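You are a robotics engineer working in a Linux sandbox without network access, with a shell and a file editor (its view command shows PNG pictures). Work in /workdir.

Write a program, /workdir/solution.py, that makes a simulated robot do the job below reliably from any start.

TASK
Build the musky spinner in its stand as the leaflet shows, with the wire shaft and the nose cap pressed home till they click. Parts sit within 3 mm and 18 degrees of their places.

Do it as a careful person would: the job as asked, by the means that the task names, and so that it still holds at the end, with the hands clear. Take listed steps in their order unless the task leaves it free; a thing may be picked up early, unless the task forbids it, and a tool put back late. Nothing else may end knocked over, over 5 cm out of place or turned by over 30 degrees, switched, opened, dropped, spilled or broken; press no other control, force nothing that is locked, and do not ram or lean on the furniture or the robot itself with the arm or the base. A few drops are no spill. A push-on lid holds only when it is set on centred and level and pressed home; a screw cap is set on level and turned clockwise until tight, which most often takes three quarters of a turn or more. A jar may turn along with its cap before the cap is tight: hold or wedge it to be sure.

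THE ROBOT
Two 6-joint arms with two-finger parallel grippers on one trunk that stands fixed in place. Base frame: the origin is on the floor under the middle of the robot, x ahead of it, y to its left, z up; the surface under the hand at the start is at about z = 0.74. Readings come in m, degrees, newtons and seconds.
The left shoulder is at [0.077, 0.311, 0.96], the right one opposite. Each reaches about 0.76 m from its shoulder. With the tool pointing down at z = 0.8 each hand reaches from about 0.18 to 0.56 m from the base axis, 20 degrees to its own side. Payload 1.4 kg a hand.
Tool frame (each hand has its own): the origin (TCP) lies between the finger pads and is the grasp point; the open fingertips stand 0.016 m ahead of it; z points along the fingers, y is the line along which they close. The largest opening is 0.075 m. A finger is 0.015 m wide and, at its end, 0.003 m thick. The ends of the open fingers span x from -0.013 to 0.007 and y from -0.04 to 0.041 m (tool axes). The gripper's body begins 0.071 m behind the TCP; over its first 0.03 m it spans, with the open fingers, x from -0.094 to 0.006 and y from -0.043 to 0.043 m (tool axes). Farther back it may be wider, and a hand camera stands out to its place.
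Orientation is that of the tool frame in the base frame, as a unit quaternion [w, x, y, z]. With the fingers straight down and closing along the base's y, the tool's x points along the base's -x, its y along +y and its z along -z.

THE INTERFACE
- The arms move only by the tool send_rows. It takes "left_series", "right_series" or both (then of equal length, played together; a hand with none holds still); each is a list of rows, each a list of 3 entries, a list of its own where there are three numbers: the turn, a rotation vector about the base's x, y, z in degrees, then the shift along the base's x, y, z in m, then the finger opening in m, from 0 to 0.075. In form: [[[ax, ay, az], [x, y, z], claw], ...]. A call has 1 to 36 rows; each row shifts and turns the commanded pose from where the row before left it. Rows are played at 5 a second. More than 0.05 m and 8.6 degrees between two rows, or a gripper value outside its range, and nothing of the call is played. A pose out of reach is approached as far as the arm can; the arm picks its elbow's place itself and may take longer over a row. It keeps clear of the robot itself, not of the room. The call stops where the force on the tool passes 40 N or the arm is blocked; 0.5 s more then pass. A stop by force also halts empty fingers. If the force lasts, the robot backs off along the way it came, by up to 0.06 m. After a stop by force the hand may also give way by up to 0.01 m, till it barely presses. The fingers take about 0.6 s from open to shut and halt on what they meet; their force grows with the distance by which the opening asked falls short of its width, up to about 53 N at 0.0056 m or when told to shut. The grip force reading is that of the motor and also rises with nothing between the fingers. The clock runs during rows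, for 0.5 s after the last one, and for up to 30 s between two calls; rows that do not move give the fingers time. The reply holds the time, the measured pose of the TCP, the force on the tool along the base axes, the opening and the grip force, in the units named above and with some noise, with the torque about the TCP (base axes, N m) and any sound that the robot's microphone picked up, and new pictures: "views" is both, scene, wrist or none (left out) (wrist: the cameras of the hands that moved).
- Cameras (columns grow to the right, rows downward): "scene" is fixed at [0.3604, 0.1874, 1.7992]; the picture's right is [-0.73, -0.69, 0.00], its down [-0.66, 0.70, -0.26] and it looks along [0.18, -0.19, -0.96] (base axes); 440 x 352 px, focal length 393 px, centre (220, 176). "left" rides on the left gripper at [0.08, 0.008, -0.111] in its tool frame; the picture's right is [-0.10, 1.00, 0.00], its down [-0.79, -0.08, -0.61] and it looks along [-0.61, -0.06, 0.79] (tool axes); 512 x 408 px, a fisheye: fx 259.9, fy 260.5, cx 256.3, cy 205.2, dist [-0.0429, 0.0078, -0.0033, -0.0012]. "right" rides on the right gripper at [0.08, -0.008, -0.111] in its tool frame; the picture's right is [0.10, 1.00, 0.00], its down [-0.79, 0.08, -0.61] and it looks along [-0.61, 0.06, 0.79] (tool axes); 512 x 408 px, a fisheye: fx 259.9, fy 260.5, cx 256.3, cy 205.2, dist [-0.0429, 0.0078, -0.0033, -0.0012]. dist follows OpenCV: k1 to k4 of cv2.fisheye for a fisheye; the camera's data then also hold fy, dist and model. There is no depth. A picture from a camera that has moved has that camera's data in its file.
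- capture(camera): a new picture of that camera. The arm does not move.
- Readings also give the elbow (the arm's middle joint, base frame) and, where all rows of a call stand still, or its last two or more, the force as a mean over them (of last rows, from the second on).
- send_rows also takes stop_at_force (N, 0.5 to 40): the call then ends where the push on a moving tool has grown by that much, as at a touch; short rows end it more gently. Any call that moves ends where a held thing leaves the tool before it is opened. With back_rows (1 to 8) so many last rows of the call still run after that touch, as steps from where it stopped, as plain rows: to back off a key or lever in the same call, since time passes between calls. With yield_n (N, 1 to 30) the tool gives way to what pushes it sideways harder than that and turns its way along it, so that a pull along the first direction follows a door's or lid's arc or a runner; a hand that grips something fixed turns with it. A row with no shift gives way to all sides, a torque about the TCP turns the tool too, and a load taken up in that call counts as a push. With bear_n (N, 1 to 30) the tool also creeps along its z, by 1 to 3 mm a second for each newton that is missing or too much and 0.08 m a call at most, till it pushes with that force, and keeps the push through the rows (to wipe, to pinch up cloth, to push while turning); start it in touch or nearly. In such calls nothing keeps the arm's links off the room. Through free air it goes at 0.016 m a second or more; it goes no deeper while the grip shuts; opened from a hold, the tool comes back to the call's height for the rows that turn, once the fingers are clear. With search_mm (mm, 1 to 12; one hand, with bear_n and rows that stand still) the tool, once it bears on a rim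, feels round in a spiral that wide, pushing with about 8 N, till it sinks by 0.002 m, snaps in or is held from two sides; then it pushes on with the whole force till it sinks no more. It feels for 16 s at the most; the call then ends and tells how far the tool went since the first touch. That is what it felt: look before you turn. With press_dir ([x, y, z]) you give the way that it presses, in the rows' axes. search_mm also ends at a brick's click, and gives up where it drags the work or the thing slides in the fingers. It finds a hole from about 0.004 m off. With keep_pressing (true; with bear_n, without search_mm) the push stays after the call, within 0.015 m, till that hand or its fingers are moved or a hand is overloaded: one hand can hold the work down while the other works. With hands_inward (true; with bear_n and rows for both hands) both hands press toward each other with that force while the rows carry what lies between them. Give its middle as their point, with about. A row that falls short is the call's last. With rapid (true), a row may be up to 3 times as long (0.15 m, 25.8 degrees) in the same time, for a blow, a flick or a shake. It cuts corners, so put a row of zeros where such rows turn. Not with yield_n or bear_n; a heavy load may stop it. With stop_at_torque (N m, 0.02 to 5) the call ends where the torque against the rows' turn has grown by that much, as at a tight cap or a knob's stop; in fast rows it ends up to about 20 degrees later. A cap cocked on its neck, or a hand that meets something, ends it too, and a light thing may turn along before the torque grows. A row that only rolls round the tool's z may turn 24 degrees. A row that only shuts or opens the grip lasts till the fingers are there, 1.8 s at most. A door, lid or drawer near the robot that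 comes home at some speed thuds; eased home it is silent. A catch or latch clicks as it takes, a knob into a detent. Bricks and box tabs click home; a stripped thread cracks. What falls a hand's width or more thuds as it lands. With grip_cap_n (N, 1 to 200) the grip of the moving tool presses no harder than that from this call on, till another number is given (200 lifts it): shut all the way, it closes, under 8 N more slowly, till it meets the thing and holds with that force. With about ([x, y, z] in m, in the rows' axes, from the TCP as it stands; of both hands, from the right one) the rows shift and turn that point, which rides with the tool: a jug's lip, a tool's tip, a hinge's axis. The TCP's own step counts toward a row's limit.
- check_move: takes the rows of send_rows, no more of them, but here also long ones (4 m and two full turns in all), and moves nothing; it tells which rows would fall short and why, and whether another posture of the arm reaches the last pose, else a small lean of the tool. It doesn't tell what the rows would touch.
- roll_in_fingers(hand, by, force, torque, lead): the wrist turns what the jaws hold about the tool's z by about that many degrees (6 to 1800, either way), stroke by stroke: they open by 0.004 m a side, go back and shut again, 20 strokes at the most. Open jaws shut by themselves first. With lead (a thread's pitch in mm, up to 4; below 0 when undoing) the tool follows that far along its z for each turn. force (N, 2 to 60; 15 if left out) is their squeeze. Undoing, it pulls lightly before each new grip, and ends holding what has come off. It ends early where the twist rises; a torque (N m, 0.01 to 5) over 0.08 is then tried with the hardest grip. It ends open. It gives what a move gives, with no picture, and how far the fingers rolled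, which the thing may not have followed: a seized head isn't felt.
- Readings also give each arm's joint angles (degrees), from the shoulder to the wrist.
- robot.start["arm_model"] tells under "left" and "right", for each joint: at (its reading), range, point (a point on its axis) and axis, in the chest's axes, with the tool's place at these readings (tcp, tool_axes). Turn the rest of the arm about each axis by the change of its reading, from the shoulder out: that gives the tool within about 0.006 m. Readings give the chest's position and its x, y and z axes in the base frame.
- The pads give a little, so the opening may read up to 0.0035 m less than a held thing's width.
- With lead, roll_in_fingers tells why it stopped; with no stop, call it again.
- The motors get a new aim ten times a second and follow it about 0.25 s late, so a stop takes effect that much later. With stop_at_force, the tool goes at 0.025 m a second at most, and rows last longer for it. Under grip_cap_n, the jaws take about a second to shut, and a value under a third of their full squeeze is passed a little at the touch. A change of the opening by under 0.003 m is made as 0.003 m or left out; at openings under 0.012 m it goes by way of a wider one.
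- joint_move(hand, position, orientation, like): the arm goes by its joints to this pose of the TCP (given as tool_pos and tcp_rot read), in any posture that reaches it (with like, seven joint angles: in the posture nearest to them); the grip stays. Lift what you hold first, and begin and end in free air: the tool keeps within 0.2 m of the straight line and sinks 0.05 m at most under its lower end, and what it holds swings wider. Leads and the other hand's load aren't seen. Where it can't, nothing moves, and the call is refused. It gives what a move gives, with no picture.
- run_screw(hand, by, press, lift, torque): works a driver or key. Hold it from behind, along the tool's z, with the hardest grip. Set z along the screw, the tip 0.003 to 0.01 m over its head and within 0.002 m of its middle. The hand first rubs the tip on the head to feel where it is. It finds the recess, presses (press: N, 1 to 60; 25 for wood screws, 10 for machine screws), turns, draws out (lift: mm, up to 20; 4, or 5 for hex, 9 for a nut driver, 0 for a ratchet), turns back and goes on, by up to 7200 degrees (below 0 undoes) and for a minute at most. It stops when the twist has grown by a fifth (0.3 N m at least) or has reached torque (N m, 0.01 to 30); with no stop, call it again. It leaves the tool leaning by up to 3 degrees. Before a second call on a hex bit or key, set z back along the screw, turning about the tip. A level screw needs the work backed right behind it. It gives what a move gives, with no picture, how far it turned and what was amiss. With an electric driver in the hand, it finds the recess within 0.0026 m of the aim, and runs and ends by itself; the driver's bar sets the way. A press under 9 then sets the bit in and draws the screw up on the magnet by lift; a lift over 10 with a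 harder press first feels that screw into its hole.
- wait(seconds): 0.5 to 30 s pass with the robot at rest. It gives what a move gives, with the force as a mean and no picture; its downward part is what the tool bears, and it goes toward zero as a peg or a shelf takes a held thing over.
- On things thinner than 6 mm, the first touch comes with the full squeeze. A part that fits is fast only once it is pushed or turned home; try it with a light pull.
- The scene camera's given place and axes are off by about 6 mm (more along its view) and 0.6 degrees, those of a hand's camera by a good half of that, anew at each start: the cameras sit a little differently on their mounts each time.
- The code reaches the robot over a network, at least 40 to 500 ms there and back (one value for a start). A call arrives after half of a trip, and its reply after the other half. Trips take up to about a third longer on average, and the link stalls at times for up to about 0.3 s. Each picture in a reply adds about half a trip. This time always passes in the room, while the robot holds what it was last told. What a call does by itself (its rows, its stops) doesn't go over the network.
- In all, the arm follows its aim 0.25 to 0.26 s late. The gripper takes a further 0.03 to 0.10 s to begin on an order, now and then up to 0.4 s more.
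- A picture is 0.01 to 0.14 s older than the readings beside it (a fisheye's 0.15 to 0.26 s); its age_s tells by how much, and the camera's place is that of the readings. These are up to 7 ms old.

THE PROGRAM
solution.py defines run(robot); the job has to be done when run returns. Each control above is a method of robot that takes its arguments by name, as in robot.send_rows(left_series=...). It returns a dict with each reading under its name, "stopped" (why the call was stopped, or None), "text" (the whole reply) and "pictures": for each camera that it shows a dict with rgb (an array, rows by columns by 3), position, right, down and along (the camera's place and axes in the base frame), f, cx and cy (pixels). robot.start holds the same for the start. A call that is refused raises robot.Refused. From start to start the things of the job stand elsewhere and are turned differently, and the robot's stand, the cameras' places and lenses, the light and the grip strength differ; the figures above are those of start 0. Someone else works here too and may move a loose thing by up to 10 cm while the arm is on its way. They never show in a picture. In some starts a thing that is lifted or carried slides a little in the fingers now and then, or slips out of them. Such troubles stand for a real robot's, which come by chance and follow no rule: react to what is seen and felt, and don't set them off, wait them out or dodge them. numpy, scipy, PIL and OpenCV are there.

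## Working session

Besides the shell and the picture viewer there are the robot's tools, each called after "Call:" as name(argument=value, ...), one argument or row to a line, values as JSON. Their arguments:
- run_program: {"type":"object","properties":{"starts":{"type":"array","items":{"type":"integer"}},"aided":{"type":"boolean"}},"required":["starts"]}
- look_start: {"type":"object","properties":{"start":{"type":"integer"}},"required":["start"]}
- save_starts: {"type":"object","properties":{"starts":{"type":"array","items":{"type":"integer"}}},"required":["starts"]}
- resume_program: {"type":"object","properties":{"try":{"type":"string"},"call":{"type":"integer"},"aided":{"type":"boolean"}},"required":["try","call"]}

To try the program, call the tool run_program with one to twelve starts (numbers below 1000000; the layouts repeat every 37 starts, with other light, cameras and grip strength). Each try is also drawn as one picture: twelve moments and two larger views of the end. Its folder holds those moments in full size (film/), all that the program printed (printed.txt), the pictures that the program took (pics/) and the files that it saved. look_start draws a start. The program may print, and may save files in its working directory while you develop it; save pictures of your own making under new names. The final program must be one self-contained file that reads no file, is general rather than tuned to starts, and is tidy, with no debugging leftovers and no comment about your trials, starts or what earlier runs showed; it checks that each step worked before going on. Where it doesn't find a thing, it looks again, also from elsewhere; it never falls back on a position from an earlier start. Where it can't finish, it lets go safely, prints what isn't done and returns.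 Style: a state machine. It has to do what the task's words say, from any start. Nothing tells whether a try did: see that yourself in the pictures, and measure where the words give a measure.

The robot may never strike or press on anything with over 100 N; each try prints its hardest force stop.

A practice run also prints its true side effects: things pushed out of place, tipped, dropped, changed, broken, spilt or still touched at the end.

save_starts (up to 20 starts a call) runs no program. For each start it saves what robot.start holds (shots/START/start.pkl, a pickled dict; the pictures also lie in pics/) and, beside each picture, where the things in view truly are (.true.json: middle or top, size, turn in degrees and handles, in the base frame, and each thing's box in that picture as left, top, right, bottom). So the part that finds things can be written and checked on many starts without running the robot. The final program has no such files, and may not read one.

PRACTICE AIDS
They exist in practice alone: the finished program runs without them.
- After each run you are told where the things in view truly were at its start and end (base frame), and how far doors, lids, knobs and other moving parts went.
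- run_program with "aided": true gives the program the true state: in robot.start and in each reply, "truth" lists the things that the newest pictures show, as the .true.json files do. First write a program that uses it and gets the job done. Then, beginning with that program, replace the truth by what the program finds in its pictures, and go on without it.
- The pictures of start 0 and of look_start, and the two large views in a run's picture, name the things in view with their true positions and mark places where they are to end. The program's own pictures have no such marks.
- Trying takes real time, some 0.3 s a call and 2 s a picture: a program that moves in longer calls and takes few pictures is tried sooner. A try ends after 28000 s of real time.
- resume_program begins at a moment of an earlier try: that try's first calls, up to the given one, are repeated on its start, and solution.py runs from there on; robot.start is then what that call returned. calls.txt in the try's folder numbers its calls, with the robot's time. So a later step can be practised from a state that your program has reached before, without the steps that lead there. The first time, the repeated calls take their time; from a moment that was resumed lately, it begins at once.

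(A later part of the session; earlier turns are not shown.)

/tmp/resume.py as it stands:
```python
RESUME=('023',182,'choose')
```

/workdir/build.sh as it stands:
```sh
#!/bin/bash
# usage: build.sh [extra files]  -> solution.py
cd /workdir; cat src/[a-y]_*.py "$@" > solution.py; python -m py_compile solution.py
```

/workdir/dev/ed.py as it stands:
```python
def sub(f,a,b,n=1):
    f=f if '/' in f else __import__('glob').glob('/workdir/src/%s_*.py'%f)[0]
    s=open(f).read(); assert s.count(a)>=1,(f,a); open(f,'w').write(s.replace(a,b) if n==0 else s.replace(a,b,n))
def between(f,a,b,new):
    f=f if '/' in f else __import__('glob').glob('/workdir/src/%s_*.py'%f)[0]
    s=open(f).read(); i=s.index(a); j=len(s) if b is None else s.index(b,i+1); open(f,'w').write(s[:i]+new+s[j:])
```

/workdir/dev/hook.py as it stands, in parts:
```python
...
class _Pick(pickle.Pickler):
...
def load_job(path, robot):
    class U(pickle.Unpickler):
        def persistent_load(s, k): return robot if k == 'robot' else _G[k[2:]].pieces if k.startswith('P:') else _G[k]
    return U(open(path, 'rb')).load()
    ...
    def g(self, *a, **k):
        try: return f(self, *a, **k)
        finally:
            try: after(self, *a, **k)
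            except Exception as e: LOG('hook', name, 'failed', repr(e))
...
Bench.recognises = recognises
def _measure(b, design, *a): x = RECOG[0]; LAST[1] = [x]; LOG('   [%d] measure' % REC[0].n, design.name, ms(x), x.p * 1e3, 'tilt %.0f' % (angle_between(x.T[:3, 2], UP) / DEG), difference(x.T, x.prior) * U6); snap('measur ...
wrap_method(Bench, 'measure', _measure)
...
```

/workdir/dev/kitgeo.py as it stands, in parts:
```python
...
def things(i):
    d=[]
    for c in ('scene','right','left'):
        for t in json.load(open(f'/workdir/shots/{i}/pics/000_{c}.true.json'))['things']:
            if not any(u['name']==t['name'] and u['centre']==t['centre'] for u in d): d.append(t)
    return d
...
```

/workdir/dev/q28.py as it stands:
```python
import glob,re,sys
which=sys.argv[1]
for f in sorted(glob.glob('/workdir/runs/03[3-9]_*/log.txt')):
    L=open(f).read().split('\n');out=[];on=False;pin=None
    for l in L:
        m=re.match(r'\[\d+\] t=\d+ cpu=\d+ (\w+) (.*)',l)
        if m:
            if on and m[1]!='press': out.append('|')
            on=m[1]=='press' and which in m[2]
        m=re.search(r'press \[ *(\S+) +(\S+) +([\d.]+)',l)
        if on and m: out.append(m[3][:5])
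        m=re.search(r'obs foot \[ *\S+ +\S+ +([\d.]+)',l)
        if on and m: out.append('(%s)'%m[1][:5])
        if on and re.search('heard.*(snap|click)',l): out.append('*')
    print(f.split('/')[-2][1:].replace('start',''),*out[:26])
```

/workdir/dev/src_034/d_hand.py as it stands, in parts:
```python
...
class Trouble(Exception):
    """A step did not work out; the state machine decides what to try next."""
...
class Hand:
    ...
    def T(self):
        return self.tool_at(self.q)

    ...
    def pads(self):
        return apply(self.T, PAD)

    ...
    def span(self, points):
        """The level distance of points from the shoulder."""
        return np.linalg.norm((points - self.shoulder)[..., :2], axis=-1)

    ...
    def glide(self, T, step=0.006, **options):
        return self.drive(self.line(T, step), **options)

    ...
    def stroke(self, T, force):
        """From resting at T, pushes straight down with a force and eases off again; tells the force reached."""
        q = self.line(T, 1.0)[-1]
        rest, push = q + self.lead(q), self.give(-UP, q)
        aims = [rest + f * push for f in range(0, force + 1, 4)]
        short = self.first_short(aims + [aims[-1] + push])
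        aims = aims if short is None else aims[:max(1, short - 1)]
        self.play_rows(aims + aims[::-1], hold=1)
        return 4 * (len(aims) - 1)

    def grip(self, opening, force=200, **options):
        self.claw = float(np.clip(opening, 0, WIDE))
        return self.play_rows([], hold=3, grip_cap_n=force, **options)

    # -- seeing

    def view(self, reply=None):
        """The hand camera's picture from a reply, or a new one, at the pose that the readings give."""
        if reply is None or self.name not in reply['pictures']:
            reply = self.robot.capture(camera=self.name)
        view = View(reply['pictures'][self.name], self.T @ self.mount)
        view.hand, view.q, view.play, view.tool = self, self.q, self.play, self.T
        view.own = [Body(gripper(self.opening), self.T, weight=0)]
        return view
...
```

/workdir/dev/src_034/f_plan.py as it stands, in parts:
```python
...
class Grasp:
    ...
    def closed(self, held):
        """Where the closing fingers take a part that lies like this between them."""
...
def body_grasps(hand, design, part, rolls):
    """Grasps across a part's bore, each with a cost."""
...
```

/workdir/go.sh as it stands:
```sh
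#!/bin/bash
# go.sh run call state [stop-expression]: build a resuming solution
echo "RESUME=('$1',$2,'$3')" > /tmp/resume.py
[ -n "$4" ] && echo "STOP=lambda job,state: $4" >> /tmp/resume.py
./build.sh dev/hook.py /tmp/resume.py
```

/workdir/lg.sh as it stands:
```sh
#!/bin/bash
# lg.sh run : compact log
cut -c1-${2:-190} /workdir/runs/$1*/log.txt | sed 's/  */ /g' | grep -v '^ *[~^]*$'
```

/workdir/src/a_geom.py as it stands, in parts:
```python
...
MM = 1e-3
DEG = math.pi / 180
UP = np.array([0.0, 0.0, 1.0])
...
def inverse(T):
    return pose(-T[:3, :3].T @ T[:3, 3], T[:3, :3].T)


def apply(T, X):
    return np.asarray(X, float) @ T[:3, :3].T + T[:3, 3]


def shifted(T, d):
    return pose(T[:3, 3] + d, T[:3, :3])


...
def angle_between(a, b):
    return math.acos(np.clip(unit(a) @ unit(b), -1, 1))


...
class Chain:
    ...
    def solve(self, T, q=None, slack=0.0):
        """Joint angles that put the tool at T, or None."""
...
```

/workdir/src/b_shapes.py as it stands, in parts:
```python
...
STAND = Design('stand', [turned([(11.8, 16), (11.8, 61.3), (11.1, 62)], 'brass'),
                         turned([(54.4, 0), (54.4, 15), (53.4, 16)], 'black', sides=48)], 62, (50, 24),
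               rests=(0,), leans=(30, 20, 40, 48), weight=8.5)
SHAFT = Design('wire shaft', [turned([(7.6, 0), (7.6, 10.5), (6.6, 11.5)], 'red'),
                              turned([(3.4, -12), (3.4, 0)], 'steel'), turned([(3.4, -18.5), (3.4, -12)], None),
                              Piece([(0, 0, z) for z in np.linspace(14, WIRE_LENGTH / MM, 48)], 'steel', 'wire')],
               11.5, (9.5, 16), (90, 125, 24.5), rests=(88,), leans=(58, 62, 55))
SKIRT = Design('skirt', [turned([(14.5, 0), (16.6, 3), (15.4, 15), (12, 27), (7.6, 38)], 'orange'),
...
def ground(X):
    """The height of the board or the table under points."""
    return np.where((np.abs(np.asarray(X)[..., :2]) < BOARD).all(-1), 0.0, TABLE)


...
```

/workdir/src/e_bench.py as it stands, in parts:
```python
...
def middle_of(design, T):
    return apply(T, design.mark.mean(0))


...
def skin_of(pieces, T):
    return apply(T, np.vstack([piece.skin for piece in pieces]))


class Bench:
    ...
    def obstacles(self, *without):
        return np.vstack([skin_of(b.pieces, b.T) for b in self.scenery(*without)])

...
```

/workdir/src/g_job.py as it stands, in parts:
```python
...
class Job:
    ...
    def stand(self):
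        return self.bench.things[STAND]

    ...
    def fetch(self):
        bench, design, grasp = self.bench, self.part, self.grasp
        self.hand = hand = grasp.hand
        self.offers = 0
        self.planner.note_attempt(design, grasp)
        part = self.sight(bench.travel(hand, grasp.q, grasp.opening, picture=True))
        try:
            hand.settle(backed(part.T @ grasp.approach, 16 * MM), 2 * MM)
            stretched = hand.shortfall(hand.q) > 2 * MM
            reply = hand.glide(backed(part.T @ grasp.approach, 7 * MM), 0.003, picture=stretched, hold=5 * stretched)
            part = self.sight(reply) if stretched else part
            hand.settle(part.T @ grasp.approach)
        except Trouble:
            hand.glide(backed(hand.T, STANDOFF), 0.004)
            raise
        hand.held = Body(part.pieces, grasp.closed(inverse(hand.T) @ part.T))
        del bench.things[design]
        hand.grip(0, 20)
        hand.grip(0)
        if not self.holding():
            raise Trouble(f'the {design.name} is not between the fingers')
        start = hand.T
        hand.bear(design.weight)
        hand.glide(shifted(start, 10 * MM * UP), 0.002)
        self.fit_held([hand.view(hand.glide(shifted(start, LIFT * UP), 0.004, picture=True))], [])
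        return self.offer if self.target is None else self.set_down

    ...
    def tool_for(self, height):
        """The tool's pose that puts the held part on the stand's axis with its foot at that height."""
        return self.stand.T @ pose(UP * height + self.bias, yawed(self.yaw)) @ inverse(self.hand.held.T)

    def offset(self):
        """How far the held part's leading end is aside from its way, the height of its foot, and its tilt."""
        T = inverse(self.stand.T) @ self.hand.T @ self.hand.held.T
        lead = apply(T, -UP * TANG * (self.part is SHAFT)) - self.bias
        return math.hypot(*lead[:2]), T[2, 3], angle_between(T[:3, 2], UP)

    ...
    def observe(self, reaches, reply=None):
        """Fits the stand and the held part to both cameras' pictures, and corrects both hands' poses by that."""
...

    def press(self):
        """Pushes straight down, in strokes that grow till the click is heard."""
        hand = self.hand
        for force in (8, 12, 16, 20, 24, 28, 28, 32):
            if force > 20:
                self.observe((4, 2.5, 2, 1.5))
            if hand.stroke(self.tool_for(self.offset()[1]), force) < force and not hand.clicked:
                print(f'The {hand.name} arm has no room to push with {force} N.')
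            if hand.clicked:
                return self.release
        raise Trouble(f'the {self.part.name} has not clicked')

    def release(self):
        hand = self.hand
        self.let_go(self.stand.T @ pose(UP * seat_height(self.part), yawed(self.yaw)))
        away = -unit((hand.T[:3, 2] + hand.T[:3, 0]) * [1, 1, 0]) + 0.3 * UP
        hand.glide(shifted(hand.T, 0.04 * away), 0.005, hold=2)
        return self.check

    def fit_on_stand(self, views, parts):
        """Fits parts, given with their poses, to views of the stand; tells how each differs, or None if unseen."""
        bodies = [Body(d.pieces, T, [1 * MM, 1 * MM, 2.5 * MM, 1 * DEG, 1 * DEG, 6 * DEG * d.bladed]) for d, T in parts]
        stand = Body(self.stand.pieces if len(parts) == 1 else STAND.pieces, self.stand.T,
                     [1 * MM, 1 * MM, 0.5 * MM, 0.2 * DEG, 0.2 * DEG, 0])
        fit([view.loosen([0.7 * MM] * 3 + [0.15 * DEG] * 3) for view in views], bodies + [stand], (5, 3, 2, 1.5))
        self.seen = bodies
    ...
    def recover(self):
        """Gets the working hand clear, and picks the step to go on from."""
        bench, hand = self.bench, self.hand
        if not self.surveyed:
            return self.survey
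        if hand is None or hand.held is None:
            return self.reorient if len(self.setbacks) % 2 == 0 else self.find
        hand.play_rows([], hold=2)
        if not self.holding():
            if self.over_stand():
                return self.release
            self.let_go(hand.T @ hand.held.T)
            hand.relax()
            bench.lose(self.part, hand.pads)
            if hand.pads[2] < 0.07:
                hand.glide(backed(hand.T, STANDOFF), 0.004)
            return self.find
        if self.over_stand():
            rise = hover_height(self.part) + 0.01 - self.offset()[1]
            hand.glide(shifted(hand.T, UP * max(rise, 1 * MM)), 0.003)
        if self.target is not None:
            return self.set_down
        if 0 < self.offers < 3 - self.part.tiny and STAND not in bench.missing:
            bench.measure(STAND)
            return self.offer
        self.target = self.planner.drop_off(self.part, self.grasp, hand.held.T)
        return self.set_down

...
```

```bash
cd /workdir/dev && cat > _e.py <<'E'
from ed import *
between('g',"    def press(self):","    def release(self):",'''    def press(self):
        """Pushes straight down, in strokes that grow till the click is heard."""
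        hand = self.hand
        for force in (8, 12, 16, 20, 24, 28, 28, 32):
            if force > 20:
                self.observe((4, 2.5, 2, 1.5))
                self.grip_higher()
            if hand.stroke(self.tool_for(self.offset()[1]), force) < force and not hand.clicked:
                print(f'The {hand.name} arm has no room to push with {force} N.')
            if hand.clicked:
                return self.release
        raise Trouble(f'the {self.part.name} has not clicked')

    def grip_higher(self):
        """Takes the shaft anew where the fingertips are so low on it that they would come to rest on the stand."""
        hand = self.hand
        part = hand.T @ hand.held.T
        rise = SHAFT.height - (hand.pads[2] - part[2, 3])
        if self.part is SHAFT and rise > 1.5 * MM and self.offset()[1] < STAND.height + 8 * MM:
            hand.grip(SHAFT.width + 5 * MM)
            hand.glide(shifted(hand.T, rise * UP), hold=2)
            hand.held.T = self.grasp.closed(inverse(hand.T) @ part)
            hand.close()

''')
sub('g',"""        hand.grip(0, 20)
        hand.grip(0)
""","""        hand.close()
""")
sub('d',"""    # -- seeing
""",'''    def close(self):
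        """Shuts the fingers gently, and then with all their force."""
        self.grip(0, 20)
        self.grip(0)

    # -- seeing
''')
sub('g',"if 0 < self.offers < 3 - self.part.tiny and STAND not in bench.missing:","if self.offers and (self.offers < 3 or self.part is SHAFT) and STAND not in bench.missing:")
sub('b',"11.5, (9.5, 16), (90, 125, 24.5)","11.5, (9.8, 16), (90, 125, 24.5)")
E
python _e.py; cat > q30.py <<'E'
from rp import *
for a in sys.argv[1:]:
    f=sorted(glob.glob(f'/workdir/runs/{a}/states/*_recover.pkl'))[-1];job,name=load_job(f,None);b=job.bench;d=job.part;T=b.things[d].T
    print(a,d.name,middle_of(d,T)*1e3,'tilt %.0f'%(angle_between(T[:3,2],UP)/DEG),'low %.1f'%((apply(T,d.points)[:,2]-ground(apply(T,d.points))).min()*1e3),'gap %.1f'%(cdist(skin_of(d.pieces,T),b.obstacles(d)).min()*1e3),[round(h.span(T[:3,3]),2) for h in b.hands])
    o=[g for h in b.hands for c,g in body_grasps(h,d,T,(0,180))];print('  options',len(o),'short ok',sum(g.short<2.6*MM for g in o),'min short %.1f'%(min([g.short for g in o],default=9)*1e3),'solve',sum(g.short<2.6*MM and g.hand.solve(g.T) is not None for g in o))
E
python q30.py 035_start2 035_start4 035_start7 035_start0 035_start5
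```

```text
035_start2 first red bead [-182.89 -265.32   -3.32] tilt 90 low -1.2 gap 94.6 [np.float64(0.5), np.float64(0.28)]
  options 184 short ok 0 min short 6.0 solve 0
035_start4 first red bead [-105.   -107.73    6.91] tilt 87 low 0.1 gap 3.0 [np.float64(0.48), np.float64(0.46)]
  options 200 short ok 48 min short 0.0 solve 13Traceback (most recent call last):
  File "/workdir/dev/q30.py", line 3, in <module>
    f=sorted(glob.glob(f'/workdir/runs/{a}/states/*_recover.pkl'))[-1];job,name=load_job(f,None);b=job.bench;d=job.part;T=b.things[d].T
                                                                                                                          ~~~~~~~~^^^
KeyError: <rp.Design object at 0x7fea62914850>
```

```bash
cd /workdir && ./go.sh 035_start7 112 press "len(job.built)>=1"
```

```text
(no output)
```

Call:
resume_program(
  try="035_start7",
  call=112,
)

```text
start 7: the program ran to its end; ended at 286 s after 10 calls; force stops 0; side effects: none; picture: runs/036_start7/film.png
truly, at the start (base frame, m): wire stand middle [0.458, 0.115, 0.78], turned -35.0 degrees; silicone skirt middle [0.597, 0.305, 0.773], turned -64.0 degrees; bullet weight middle [0.452, 0.221, 0.774], turned -91.0 degrees; glass bead middle [0.439, -0.039, 0.769], turned -91.0 degrees; brass body middle [0.473, 0.29, 0.776], turned -91.0 degrees; glass bead middle [0.438, -0.109, 0.769], turned -91.0 degrees; large twin spoon middle [0.54, -0.158, 0.775], turned 14.0 degrees; glass bead middle [0.509, -0.04, 0.769], turned -91.0 degrees; glass bead middle [0.508, -0.11, 0.769], turned -91.0 degrees; small twin spoon middle [0.615, 0.102, 0.76], turned 90.0 degrees; wire shaft middle [0.632, 0.213, 0.865], turned -91.0 degrees; nose cap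 middle [0.533, 0.23, 0.776], turned -91.0 degrees; teal t-shirt middle [0.526, 0.514, 0.779], its own corners (two of the hem, then the upper outer ends) [[0.521, 0.434, 0.746], [0.503, 0.509, 0.745], [0.624, 0.531, 0.745], [0.453, 0.453, 0.747]], the middle of its top edge [0.579, 0.606, 0.746], 17% lying open; shallow basket middle [0.536, 0.505, 0.78], turned 0.0 degrees; folded teal t-shirt middle [0.532, -0.352, 0.792], turned -90.0 degrees; folded teal t-shirt middle [0.537, -0.357, 0.771], turned -89.0 degrees
truly, at the end (base frame, m): wire stand middle [0.428, 0.046, 0.78], turned -43.0 degrees; silicone skirt middle [0.597, 0.305, 0.773], turned -64.0 degrees; bullet weight middle [0.452, 0.221, 0.774], turned -91.0 degrees; glass bead middle [0.439, -0.039, 0.769], turned -91.0 degrees; brass body middle [0.473, 0.29, 0.776], turned -91.0 degrees; glass bead middle [0.438, -0.109, 0.769], turned -91.0 degrees; large twin spoon middle [0.53, -0.115, 0.763], turned 15.0 degrees; glass bead middle [0.509, -0.04, 0.769], turned -91.0 degrees; glass bead middle [0.508, -0.11, 0.769], turned -92.0 degrees; small twin spoon middle [0.615, 0.102, 0.76], turned 90.0 degrees; wire shaft middle [0.428, 0.046, 0.903], turned -103.0 degrees; nose cap middle [0.532, 0.23, 0.776], turned -91.0 degrees; spinner kit board middle [0.541, 0.09, 0.77], turned -91.0 degrees; folded teal t-shirt middle [0.532, -0.352, 0.792], turned -90.0 degrees; folded teal t-shirt middle [0.537, -0.357, 0.771], turned -89.0 degrees; folded teal t-shirt middle [0.539, -0.353, 0.75], turned -91.0 degrees
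```

```bash
cd /workdir && ./lg.sh 036_start7 150 | grep -v 'every row'; grep -E '^\[(10[0-9]|11[0-9])\]' runs/035_start7/log.txt | head; sed -n '108,118p' runs/035_start7/calls.txt | cut -c1-100
```

```text
[112] t=272 cpu=1 press wire shaft 
 [114] press [-109.51 -47.11 78.64] F [-1.3 0.1 -0.4] lag [-0.21 0.15 -0.16 0.29 -0.24 -0.19] op 14.4
 [116] press [-109.48 -47.17 78.21] F [ 0. -1.8 -1.2] lag [ 0.02 0.12 -0.2 0.42 -0.22 -0.07] op 14.4
 [118] TEXT heard: snap
 [118] press [-109.83 -45.47 70.93] F [ 2.2 -1.9 -5.2] lag [-0.23 -0.84 -0.11 0.5 -0.72 -0.23] op 14.4
[118] t=281 cpu=1 release wire shaft 
[120] t=285 cpu=1 check wire shaft 
 [122] check 1.00(68)/0.84(42) [ 0.06 0.27 0.32 0.14 -0.11 0. ] yaw -10
[122] t=285 cpu=1 choose wire shaft 
[107] t=265 cpu=48 thread wire shaft 
[111] t=270 cpu=48 lower wire shaft 
[112] t=272 cpu=48 press wire shaft 
108 268.2 s send_rows
109 270.1 s send_rows
110 270.3 s capture
111 270.7 s capture
112 272.5 s send_rows
113 272.7 s check_move
114 274.8 s send_rows
115 275.0 s check_move
116 277.6 s send_rows
117 277.8 s check_move
118 280.7 s send_rows
```

```bash
cd /workdir && ./go.sh 035_start7 162 press "len(job.built)>=1"
```

```text
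(no output)
```

Call:
resume_program(
  try="035_start7",
  call=162,
)

```text
start 7: the program ran to its end; ended at 387 s after 20 calls; force stops 0; side effects: none; picture: runs/037_start7/film.png
truly, at the start (base frame, m): wire stand middle [0.458, 0.115, 0.78], turned -35.0 degrees; silicone skirt middle [0.597, 0.305, 0.773], turned -64.0 degrees; bullet weight middle [0.452, 0.221, 0.774], turned -91.0 degrees; glass bead middle [0.439, -0.039, 0.769], turned -91.0 degrees; brass body middle [0.473, 0.29, 0.776], turned -91.0 degrees; glass bead middle [0.438, -0.109, 0.769], turned -91.0 degrees; large twin spoon middle [0.54, -0.158, 0.775], turned 14.0 degrees; glass bead middle [0.509, -0.04, 0.769], turned -91.0 degrees; glass bead middle [0.508, -0.11, 0.769], turned -91.0 degrees; small twin spoon middle [0.615, 0.102, 0.76], turned 90.0 degrees; wire shaft middle [0.632, 0.213, 0.865], turned -91.0 degrees; nose cap middle [0.533, 0.23, 0.776], turned -91.0 degrees; teal t-shirt middle [0.526, 0.514, 0.779], its own corners (two of the hem, then the upper outer ends) [[0.521, 0.434, 0.746], [0.503, 0.509, 0.745], [0.624, 0.531, 0.745], [0.453, 0.453, 0.747]], the middle of its top edge [0.579, 0.606, 0.746], 17% lying open; shallow basket middle [0.536, 0.505, 0.78], turned 0.0 degrees; folded teal t-shirt middle [0.532, -0.352, 0.792], turned -90.0 degrees; folded teal t-shirt middle [0.537, -0.357, 0.771], turned -89.0 degrees
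truly, at the end (base frame, m): wire stand middle [0.428, 0.046, 0.78], turned -43.0 degrees; silicone skirt middle [0.597, 0.305, 0.773], turned -64.0 degrees; bullet weight middle [0.452, 0.221, 0.774], turned -91.0 degrees; glass bead middle [0.439, -0.039, 0.769], turned -91.0 degrees; brass body middle [0.473, 0.291, 0.776], turned -91.0 degrees; glass bead middle [0.438, -0.109, 0.769], turned -91.0 degrees; large twin spoon middle [0.53, -0.115, 0.763], turned 15.0 degrees; glass bead middle [0.509, -0.04, 0.769], turned -91.0 degrees; glass bead middle [0.508, -0.11, 0.769], turned -92.0 degrees; small twin spoon middle [0.614, 0.102, 0.76], turned 90.0 degrees; wire shaft middle [0.428, 0.046, 0.903], turned -105.0 degrees; nose cap middle [0.532, 0.23, 0.776], turned -91.0 degrees; spinner kit board middle [0.541, 0.09, 0.77], turned -91.0 degrees; folded teal t-shirt middle [0.532, -0.352, 0.792], turned -90.0 degrees; folded teal t-shirt middle [0.537, -0.357, 0.771], turned -89.0 degrees; folded teal t-shirt middle [0.539, -0.353, 0.75], turned -91.0 degrees
```

```bash
cd /workdir && ./lg.sh 037_start7 150 | grep -v 'every row'
```

```text
[162] t=358 cpu=0 press wire shaft 
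 [164] press [-112.09 -45.68 75.1 ] F [ 1.1 0.5 -0.7] lag [-0.26 0.13 -0.46 0.31 -0.46 -0.18] op 14.4
 [166] press [-111.76 -45.24 73.49] F [ 1.4 -0.5 0.3] lag [-0.16 0.39 -0.7 0.63 -0.78 -0.34] op 14.4
 [168] press [-111.98 -45.81 71.72] F [-1.7 0.8 -1.9] lag [-0.09 0.31 -0.52 0.36 -0.51 -0.06] op 14.4
 [170] press [-112.31 -46.24 70.26] F [-0.9 0. 0.3] lag [ 0.07 0.34 -0.47 0.26 -0.28 -0.2 ] op 14.4
 [172] obs foot [ 0.04 -0.57 62.47] tilt 0.6 part 0.99(51)/0.45(15) [ 0.07 -0.07 -0.03] col 0.66(176)/0.93(137) [ 0.02 -0.24 -0.16] 
 [173] TEXT heard: snap
 [173] press [-112.18 -46.02 70.62] F [ 0. -0.3 0.3] lag [-0.04 0.35 -0.41 0.18 -0.29 -0.21] op 21.6
 [174] press [-111.53 -46.41 74.74] F [-0.2 0.2 -0.8] lag [ 0.01 0.15 -0.51 0.36 -0.25 -0.14] op 21.6
 [175] press [-112.26 -46.03 74.5 ] F [ 1.9 -1.4 -0.9] lag [-0.04 0.24 -0.52 0.05 -0.23 -0.12] op 14.7
 [176] press [-112.2 -46.05 74.56] F [ 2.1 0.1 -0.6] lag [ 0.01 0.24 -0.52 0.07 -0.24 -0.1 ] op 14.4
 [178] press [-111.94 -45.91 74.45] F [ 0.2 -0.3 -1.7] lag [ 0.03 0.15 -0.64 0.5 -0.31 -0.24] op 14.4
[178] t=382 cpu=3 release wire shaft 
[180] t=386 cpu=3 check wire shaft 
 [182] check 0.94(69)/0.81(41) [-0.42 -0.13 0.78 0.07 -0.36 -0. ] yaw -10
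[182] t=386 cpu=3 choose wire shaft 
```

```bash
cd /workdir/dev && cat > _e.py <<'E'
from ed import *
sub('g',"""            if hand.stroke(self.tool_for(self.offset()[1]), force) < force and not hand.clicked:
                print(f'The {hand.name} arm has no room to push with {force} N.')
""","""            if not hand.clicked:
                hand.stroke(self.tool_for(self.offset()[1]), force)
""")
sub('d','''pushes straight down with a force and eases off again; tells the force reached."""''','''pushes straight down with a force, as far as there is room, and eases off again."""''')
sub('d',"""        return 4 * (len(aims) - 1)
""","")
E
python _e.py; python q28.py nose | awk 'NF>1' | cut -c1-100 | awk '{printf "%s ; ", $0; if(NR%2==0) print ""}'; echo; cat q21.py
```

```text
33_18 263.3 263.4 * 262.4 | ; 33_23 265.6 265.5 * 264.6 | ; 
33_24 265.7 265.7 * 264.4 | ; 33_27 265.6 265.7 * 264.6 | ; 
33_33 266.3 266.4 * 265.3 | ; 33_65 264.9 265.0 * 263.7 | ; 
33_71 266.3 266.1 * 264.2 | ; 33_73 264.8 264.4 264.9 * 263.6 | ; 
33_76 265.5 265.5 265.7 * 264.4 | ; 34_105 265.3 265.2 * 264.3 | ; 
34_26 265.1 265.0 * 264.0 | ; 34_29 265.7 265.5 * 264.7 | ; 
34_30 265.0 264.8 * 263.6 | ; 34_32 265.6 265.5 * 264.4 | ; 
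34_37 265.1 265.2 * 264.0 | ; 34_38 265.8 265.1 * 263.7 | ; 
34_40 266.1 265.9 266.0 * 265. | ; 34_41 263.8 263.8 263.7 * 262.4 | ; 
34_42 266.6 266.5 * 265.6 | ; 34_49 264.5 264.8 * 263.4 | ; 
34_56 266.1 265.6 * 264.5 | ; 
from dry import *
st=int(sys.argv[1])
for seed in range(3):
  job=setup(st,st+100*seed,False);b=job.bench;d=SMALL_SPOON;p=middle_of(d,b.things[d].T);b.place(STAND,pose([-.1,0,0]))
  for tilt,spin,yaw in eval(sys.argv[2]):
    part=resting(d,p,tilted(yaw,tilt,spin));b.place(d,part);t=time.time()
    g=next(job.planner.grasps(d,part),None)
    print(st,seed,tilt,spin,yaw,g and (g.hand.name,round(g.cost,1),np.degrees(g.q).round()),'%.0fs'%(time.time()-t),flush=True)
```

```bash
cd /workdir && cat build.sh && wc -l src/*.py && cat dev/hook.py
```

```text
#!/bin/bash
# usage: build.sh [extra files]  -> solution.py
cd /workdir; cat src/[a-y]_*.py "$@" > solution.py; python -m py_compile solution.py
   169 src/a_geom.py
   185 src/b_shapes.py
   331 src/c_vision.py
   453 src/d_hand.py
   508 src/e_bench.py
   311 src/f_plan.py
   475 src/g_job.py
  2432 total


# ======================= development hooks (not part of the final program)
import pickle, time, os, sys, traceback, glob, io
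np.set_printoptions(precision=2, suppress=True, linewidth=170)
U6 = np.array([1e3, 1e3, 1e3, 57.3, 57.3, 57.3])
_LOG = open('log.txt', 'w') if os.path.basename(os.getcwd())[:3].isdigit() else sys.stdout
def LOG(*a): print(*a, file=_LOG, flush=True)
class Recorder:
    def __init__(s, robot, n=0):
        s._r = robot; s.start = robot.start; s.Refused = robot.Refused; s.n = n; s.t = robot.start['time']
        s.f = open('rec.pkl', 'wb'); s._put('start', {}, robot.start)
    def _put(s, name, kw, r):
        r2 = dict(r); r2['n'] = s.n; r2['pictures'] = {c: {**p, 'rgb': cv2.imencode('.png', p['rgb'])[1]} for c, p in (r.get('pictures') or {}).items()}
        pickle.dump((name, kw, r2), s.f); s.f.flush(); s.t = r.get('time', s.t); s.last = r
    def __getattr__(s, name):
        f = getattr(s._r, name)
        def call(**kw):
            r = f(**kw); s.n += 1; s._put(name, kw, r)
            for l in r.get('text', '').split('\n'):
                if not l.startswith(('time', 'left_', 'right_', 'chest', 'taken', 'stops so far')) and 'joints allow' not in l and l.strip() and 'picture' not in l: LOG('   [%d] TEXT' % s.n, l.replace('hand out of reach, approached as far as the arm can', 'SHORT')[:170])
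            return r
        return call
_G = globals()
_NAMED = {id(v): k for k, v in list(_G.items()) if isinstance(v, (Design, type)) and getattr(v, '__module__', None) == Design.__module__ or k in ('PEGS',)}
for _d in [STAND] + LEAFLET: _NAMED[id(_d.pieces)] = 'P:' + _NAMED[id(_d)]
class _Pick(pickle.Pickler):
    def persistent_id(s, o):
        if isinstance(o, Recorder) or type(o).__name__ == 'Replay': return 'robot'
        return _NAMED.get(id(o))
def save_job(job, state, path):
    views, job.bench.views = job.bench.views, []
    with open(path, 'wb') as f: _Pick(f).dump((job, state))
    job.bench.views = views
def load_job(path, robot):
    class U(pickle.Unpickler):
        def persistent_load(s, k): return robot if k == 'robot' else _G[k[2:]].pieces if k.startswith('P:') else _G[k]
    return U(open(path, 'rb')).load()
def draw(view,bodies,centre=None,half=50,s=4,gain=1.6,reach=1.5):
    c=view.centre if centre is None else (view.project(centre) if len(centre)==3 else np.array(centre))
    hx,hy=(half,half) if np.isscalar(half) else half
    x0,y0=int(c[0]-hx),int(c[1]-hy)
    M=np.array([[s,0,-(x0-.5)*s-.5],[0,s,-(y0-.5)*s-.5]],float)
    im=cv2.warpAffine((np.clip(view.image*gain/255,0,1)**.8*255).astype(np.uint8),M,(int(2*hx*s),int(2*hy*s)),flags=cv2.INTER_CUBIC)
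    if bodies is not None:
      for o in outlines(view,bodies):
        off,cl=find_edges(view,o,reach)
        for u,d,k in zip(o.uv[o.usable],off,cl):
            p=(M@np.r_[u,1]*16).astype(int);cv2.circle(im,tuple(map(int,p)),14 if s>2 else 9,(0,255,0) if k>.4 and abs(d)<.7 else (255,0,0) if k>.4 else (0,120,255),-1,cv2.LINE_AA,4)
    return np.ascontiguousarray(im[::-1,::-1])
_fit = fit; LAST = []; REC = [None]; STATE = ['']
def fit(views, bodies, *a):
    _fit(views, bodies, *a); LAST[:] = [views, bodies]
def snap(tag, centre, half=50, s=3):
    try:
        views, bodies = LAST; os.makedirs('fits', exist_ok=True)
        if views: cv2.imwrite('fits/%03d_%s.png' % (REC[0].n, tag), np.hstack([draw(v, bodies, centre, half, s) for v in views])[..., ::-1])
    except Exception as e: LOG('snap failed', repr(e))
def wrap_method(cls, name, after):
    if not hasattr(cls, name): return
    f = getattr(cls, name)
    def g(self, *a, **k):
        try: return f(self, *a, **k)
        finally:
            try: after(self, *a, **k)
            except Exception as e: LOG('hook', name, 'failed', repr(e))
    g.__name__ = name; setattr(cls, name, g)
def loose(): return [b for b in LAST[1] if len(b.x)]
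def ms(b): return '/'.join('%.2f(%d)' % (match(b, i), b.seen[i, 0]) for i in range(len(b.seen)))
def _observe(j, *a):
    part, col = j.seen, j.col; T = inverse(j.stand.T) @ j.hand.T @ j.hand.held.T; v = OBS[0]
    LOG('   [%d] obs foot' % REC[0].n, T[:3, 3] * 1e3, 'tilt %.1f' % (j.offset()[2] / DEG), 'part', ms(part), (difference(part.T, part.prior) * U6)[:3], 'col', ms(col), (apply(col.T, UP * T[2, 3]) - apply(col.prior, UP * T[2, 3])) * 1e3,
        'w %.0f %.0fdeg' % (np.linalg.norm(v[1].p - part.p) * 1e3, angle_between(v[1].p - part.p, v[0].p - part.p) / DEG) if a[0][0] > 5 else '')
    LAST[:] = [v, [OBS[1][0], col, part]]; snap('observe', j.hand.pads - UP * (.015 if not j.part.bladed else .02), (42, 50))
wrap_method(Job, 'observe', _observe)
OBS = [None, None]
_fh = Job.fit_held
def fit_held(j, views, others):
    OBS[:] = views, others; before = j.hand.held.T.copy()
    try: _fh(j, views, others)
    finally:
        b = j.seen; d = difference(j.hand.held.T, before) * U6
        if len(views) == 1:
            LOG('   [%d] held' % REC[0].n, ms(b), d, 'opening %.1f' % (j.hand.opening * 1e3)); LAST[:] = [views, [b]]; snap('held', j.hand.pads, 60)
        elif np.abs(d[:3]).max() > 1.5 or np.abs(d[3:]).max() > 3: LOG('   SLID', d)
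Job.fit_held = fit_held
def _check(j):
    b = j.seen[0]; LOG('   [%d] check' % REC[0].n, ms(b), getattr(j, 'off', np.zeros(6)) * U6, 'yaw %.0f' % (yaw_of(b.T[:3, 0]) / DEG)); snap('check', b.p, 60)
wrap_method(Job, 'check', _check)
def _inspect(j):
    for (d, _), b, o in zip(j.built, j.seen, j.offs): LOG('   inspect', d.name, ms(b), None if o is None else o * U6)
    snap('inspect', j.stand.p + UP * .17, (60, 140), 2)
wrap_method(Job, 'inspect', _inspect)
RECOG = [None]
_recog = Bench.recognises
def recognises(b, d, body, share): RECOG[0] = body; return _recog(b, d, body, share)
Bench.recognises = recognises
def _measure(b, design, *a): x = RECOG[0]; LAST[1] = [x]; LOG('   [%d] measure' % REC[0].n, design.name, ms(x), x.p * 1e3, 'tilt %.0f' % (angle_between(x.T[:3, 2], UP) / DEG), difference(x.T, x.prior) * U6); snap('measure', middle_of(design, x.T), 55)
wrap_method(Bench, 'measure', _measure)
_search = Bench.search
def search(b, design, views, *a):
    q, x = _search(b, design, views, *a)
    LOG('   [%d] search' % REC[0].n, design.name, '%.2f' % q, len(views), *((middle_of(design, x.T) * 1e3, 'tilt %.0f' % (angle_between(x.T[:3, 2], UP) / DEG)) if x else ()))
    if x: LAST[:] = [b.best_views(views, x.p, 3), [x]]; snap('search_' + design.name.split()[0], middle_of(design, x.T), 40)
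    return q, x
Bench.search = search
def _register(b, view, *a, **k):
    if STATE[0] in ('fetch',) and loose():
        x = loose()[0]; LOG('   [%d] register' % REC[0].n, int(view.matched), (difference(view.T, view.tool @ view.hand.mount) * U6)[:3], 'part', ms(x), (difference(x.T, x.prior) * U6)[:3]); snap('pick', x.p, 70)
wrap_method(Bench, 'register', _register)
def _glide(h, T, *a, **k):
    if VERBOSE: LOG('      [%d] glide miss' % REC[0].n, (apply(h.T, PAD) - apply(T, PAD)) * 1e3, np.degrees(difference(h.T, T)[3:]), 'F', h.force)
wrap_method(Hand, 'glide', _glide)
wrap_method(Job, 'is_on', lambda j, d: LOG('   [%d] is_on' % REC[0].n, 'offset', np.array(j.offset()[:2]) * 1e3, 'tug %.1f' % (getattr(j, 'tugged', 0) * 1e3)))
wrap_method(Hand, 'stir', lambda h, r: LOG('   [%d] STIR' % REC[0].n, r, apply(h.T, PAD) * 1e3))
def _rows(h, *a, **k):
    if STATE[0] == 'press': LOG('      [%d] press' % REC[0].n, apply(h.T, PAD) * 1e3, 'F', h.force, 'lag', np.degrees(h.aim - h.q), 'op %.1f' % (h.opening * 1e3))
wrap_method(Hand, 'play_rows', _rows)
_advance = Job.advance
def advance(job, state):
    R = REC[0]; STATE[0] = state.__name__; g = getattr(job, 'grasp', None)
    LOG('[%d] t=%.0f cpu=%.0f %s %s' % (R.n, R.t, time.process_time(), state.__name__, job.part.name if job.part else ''),
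        '%s lean %.0f cost %.1f q %s' % (g.hand.name + (' SHIFT' if job.target is not None else ''), angle_between(g.held[:3, 2], -UP) / DEG, g.cost, np.degrees(g.q).round()) if state.__name__ == 'fetch' else '')
    for k in ('seen', 'col'): job.__dict__.pop(k, None)
    if isinstance(R, Recorder): os.makedirs('states', exist_ok=True); save_job(job, state.__name__, 'states/%03d_%s.pkl' % (R.n, state.__name__))
    if STOP and STOP(job, state): return None
    n = len(job.setbacks); nxt = _advance(job, state)
    if len(job.setbacks) > n: LOG('   [%d] TROUBLE' % R.n, job.setbacks[-1])
    return nxt
Job.advance = advance
RESUME = None; STOP = None; VERBOSE = False
def run(robot):
    R = REC[0] = Recorder(robot)
    try:
        if RESUME:
            path = sorted(glob.glob('/workdir/runs/%s*/states/%03d_%s*.pkl' % RESUME))[0]; R.n = RESUME[1]
            job, name = load_job(path, R); state = getattr(job, name)
            while state: state = job.advance(state)
        else: Job(R).run()
    except Exception as e: LOG(''.join(l for l in traceback.format_exception(e) if ', in g\n' not in l)[-900:]); print(repr(e))
def _old(h, d):
    if 'frame' not in d: d['frame'] = pose(-d['origin'])
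    h.__dict__.update(d)
Hand.__setstate__ = _old
def _oldb(b, d):
    d.setdefault('doubts', collections.Counter()); b.__dict__.update(d)
Bench.__setstate__ = _oldb
```

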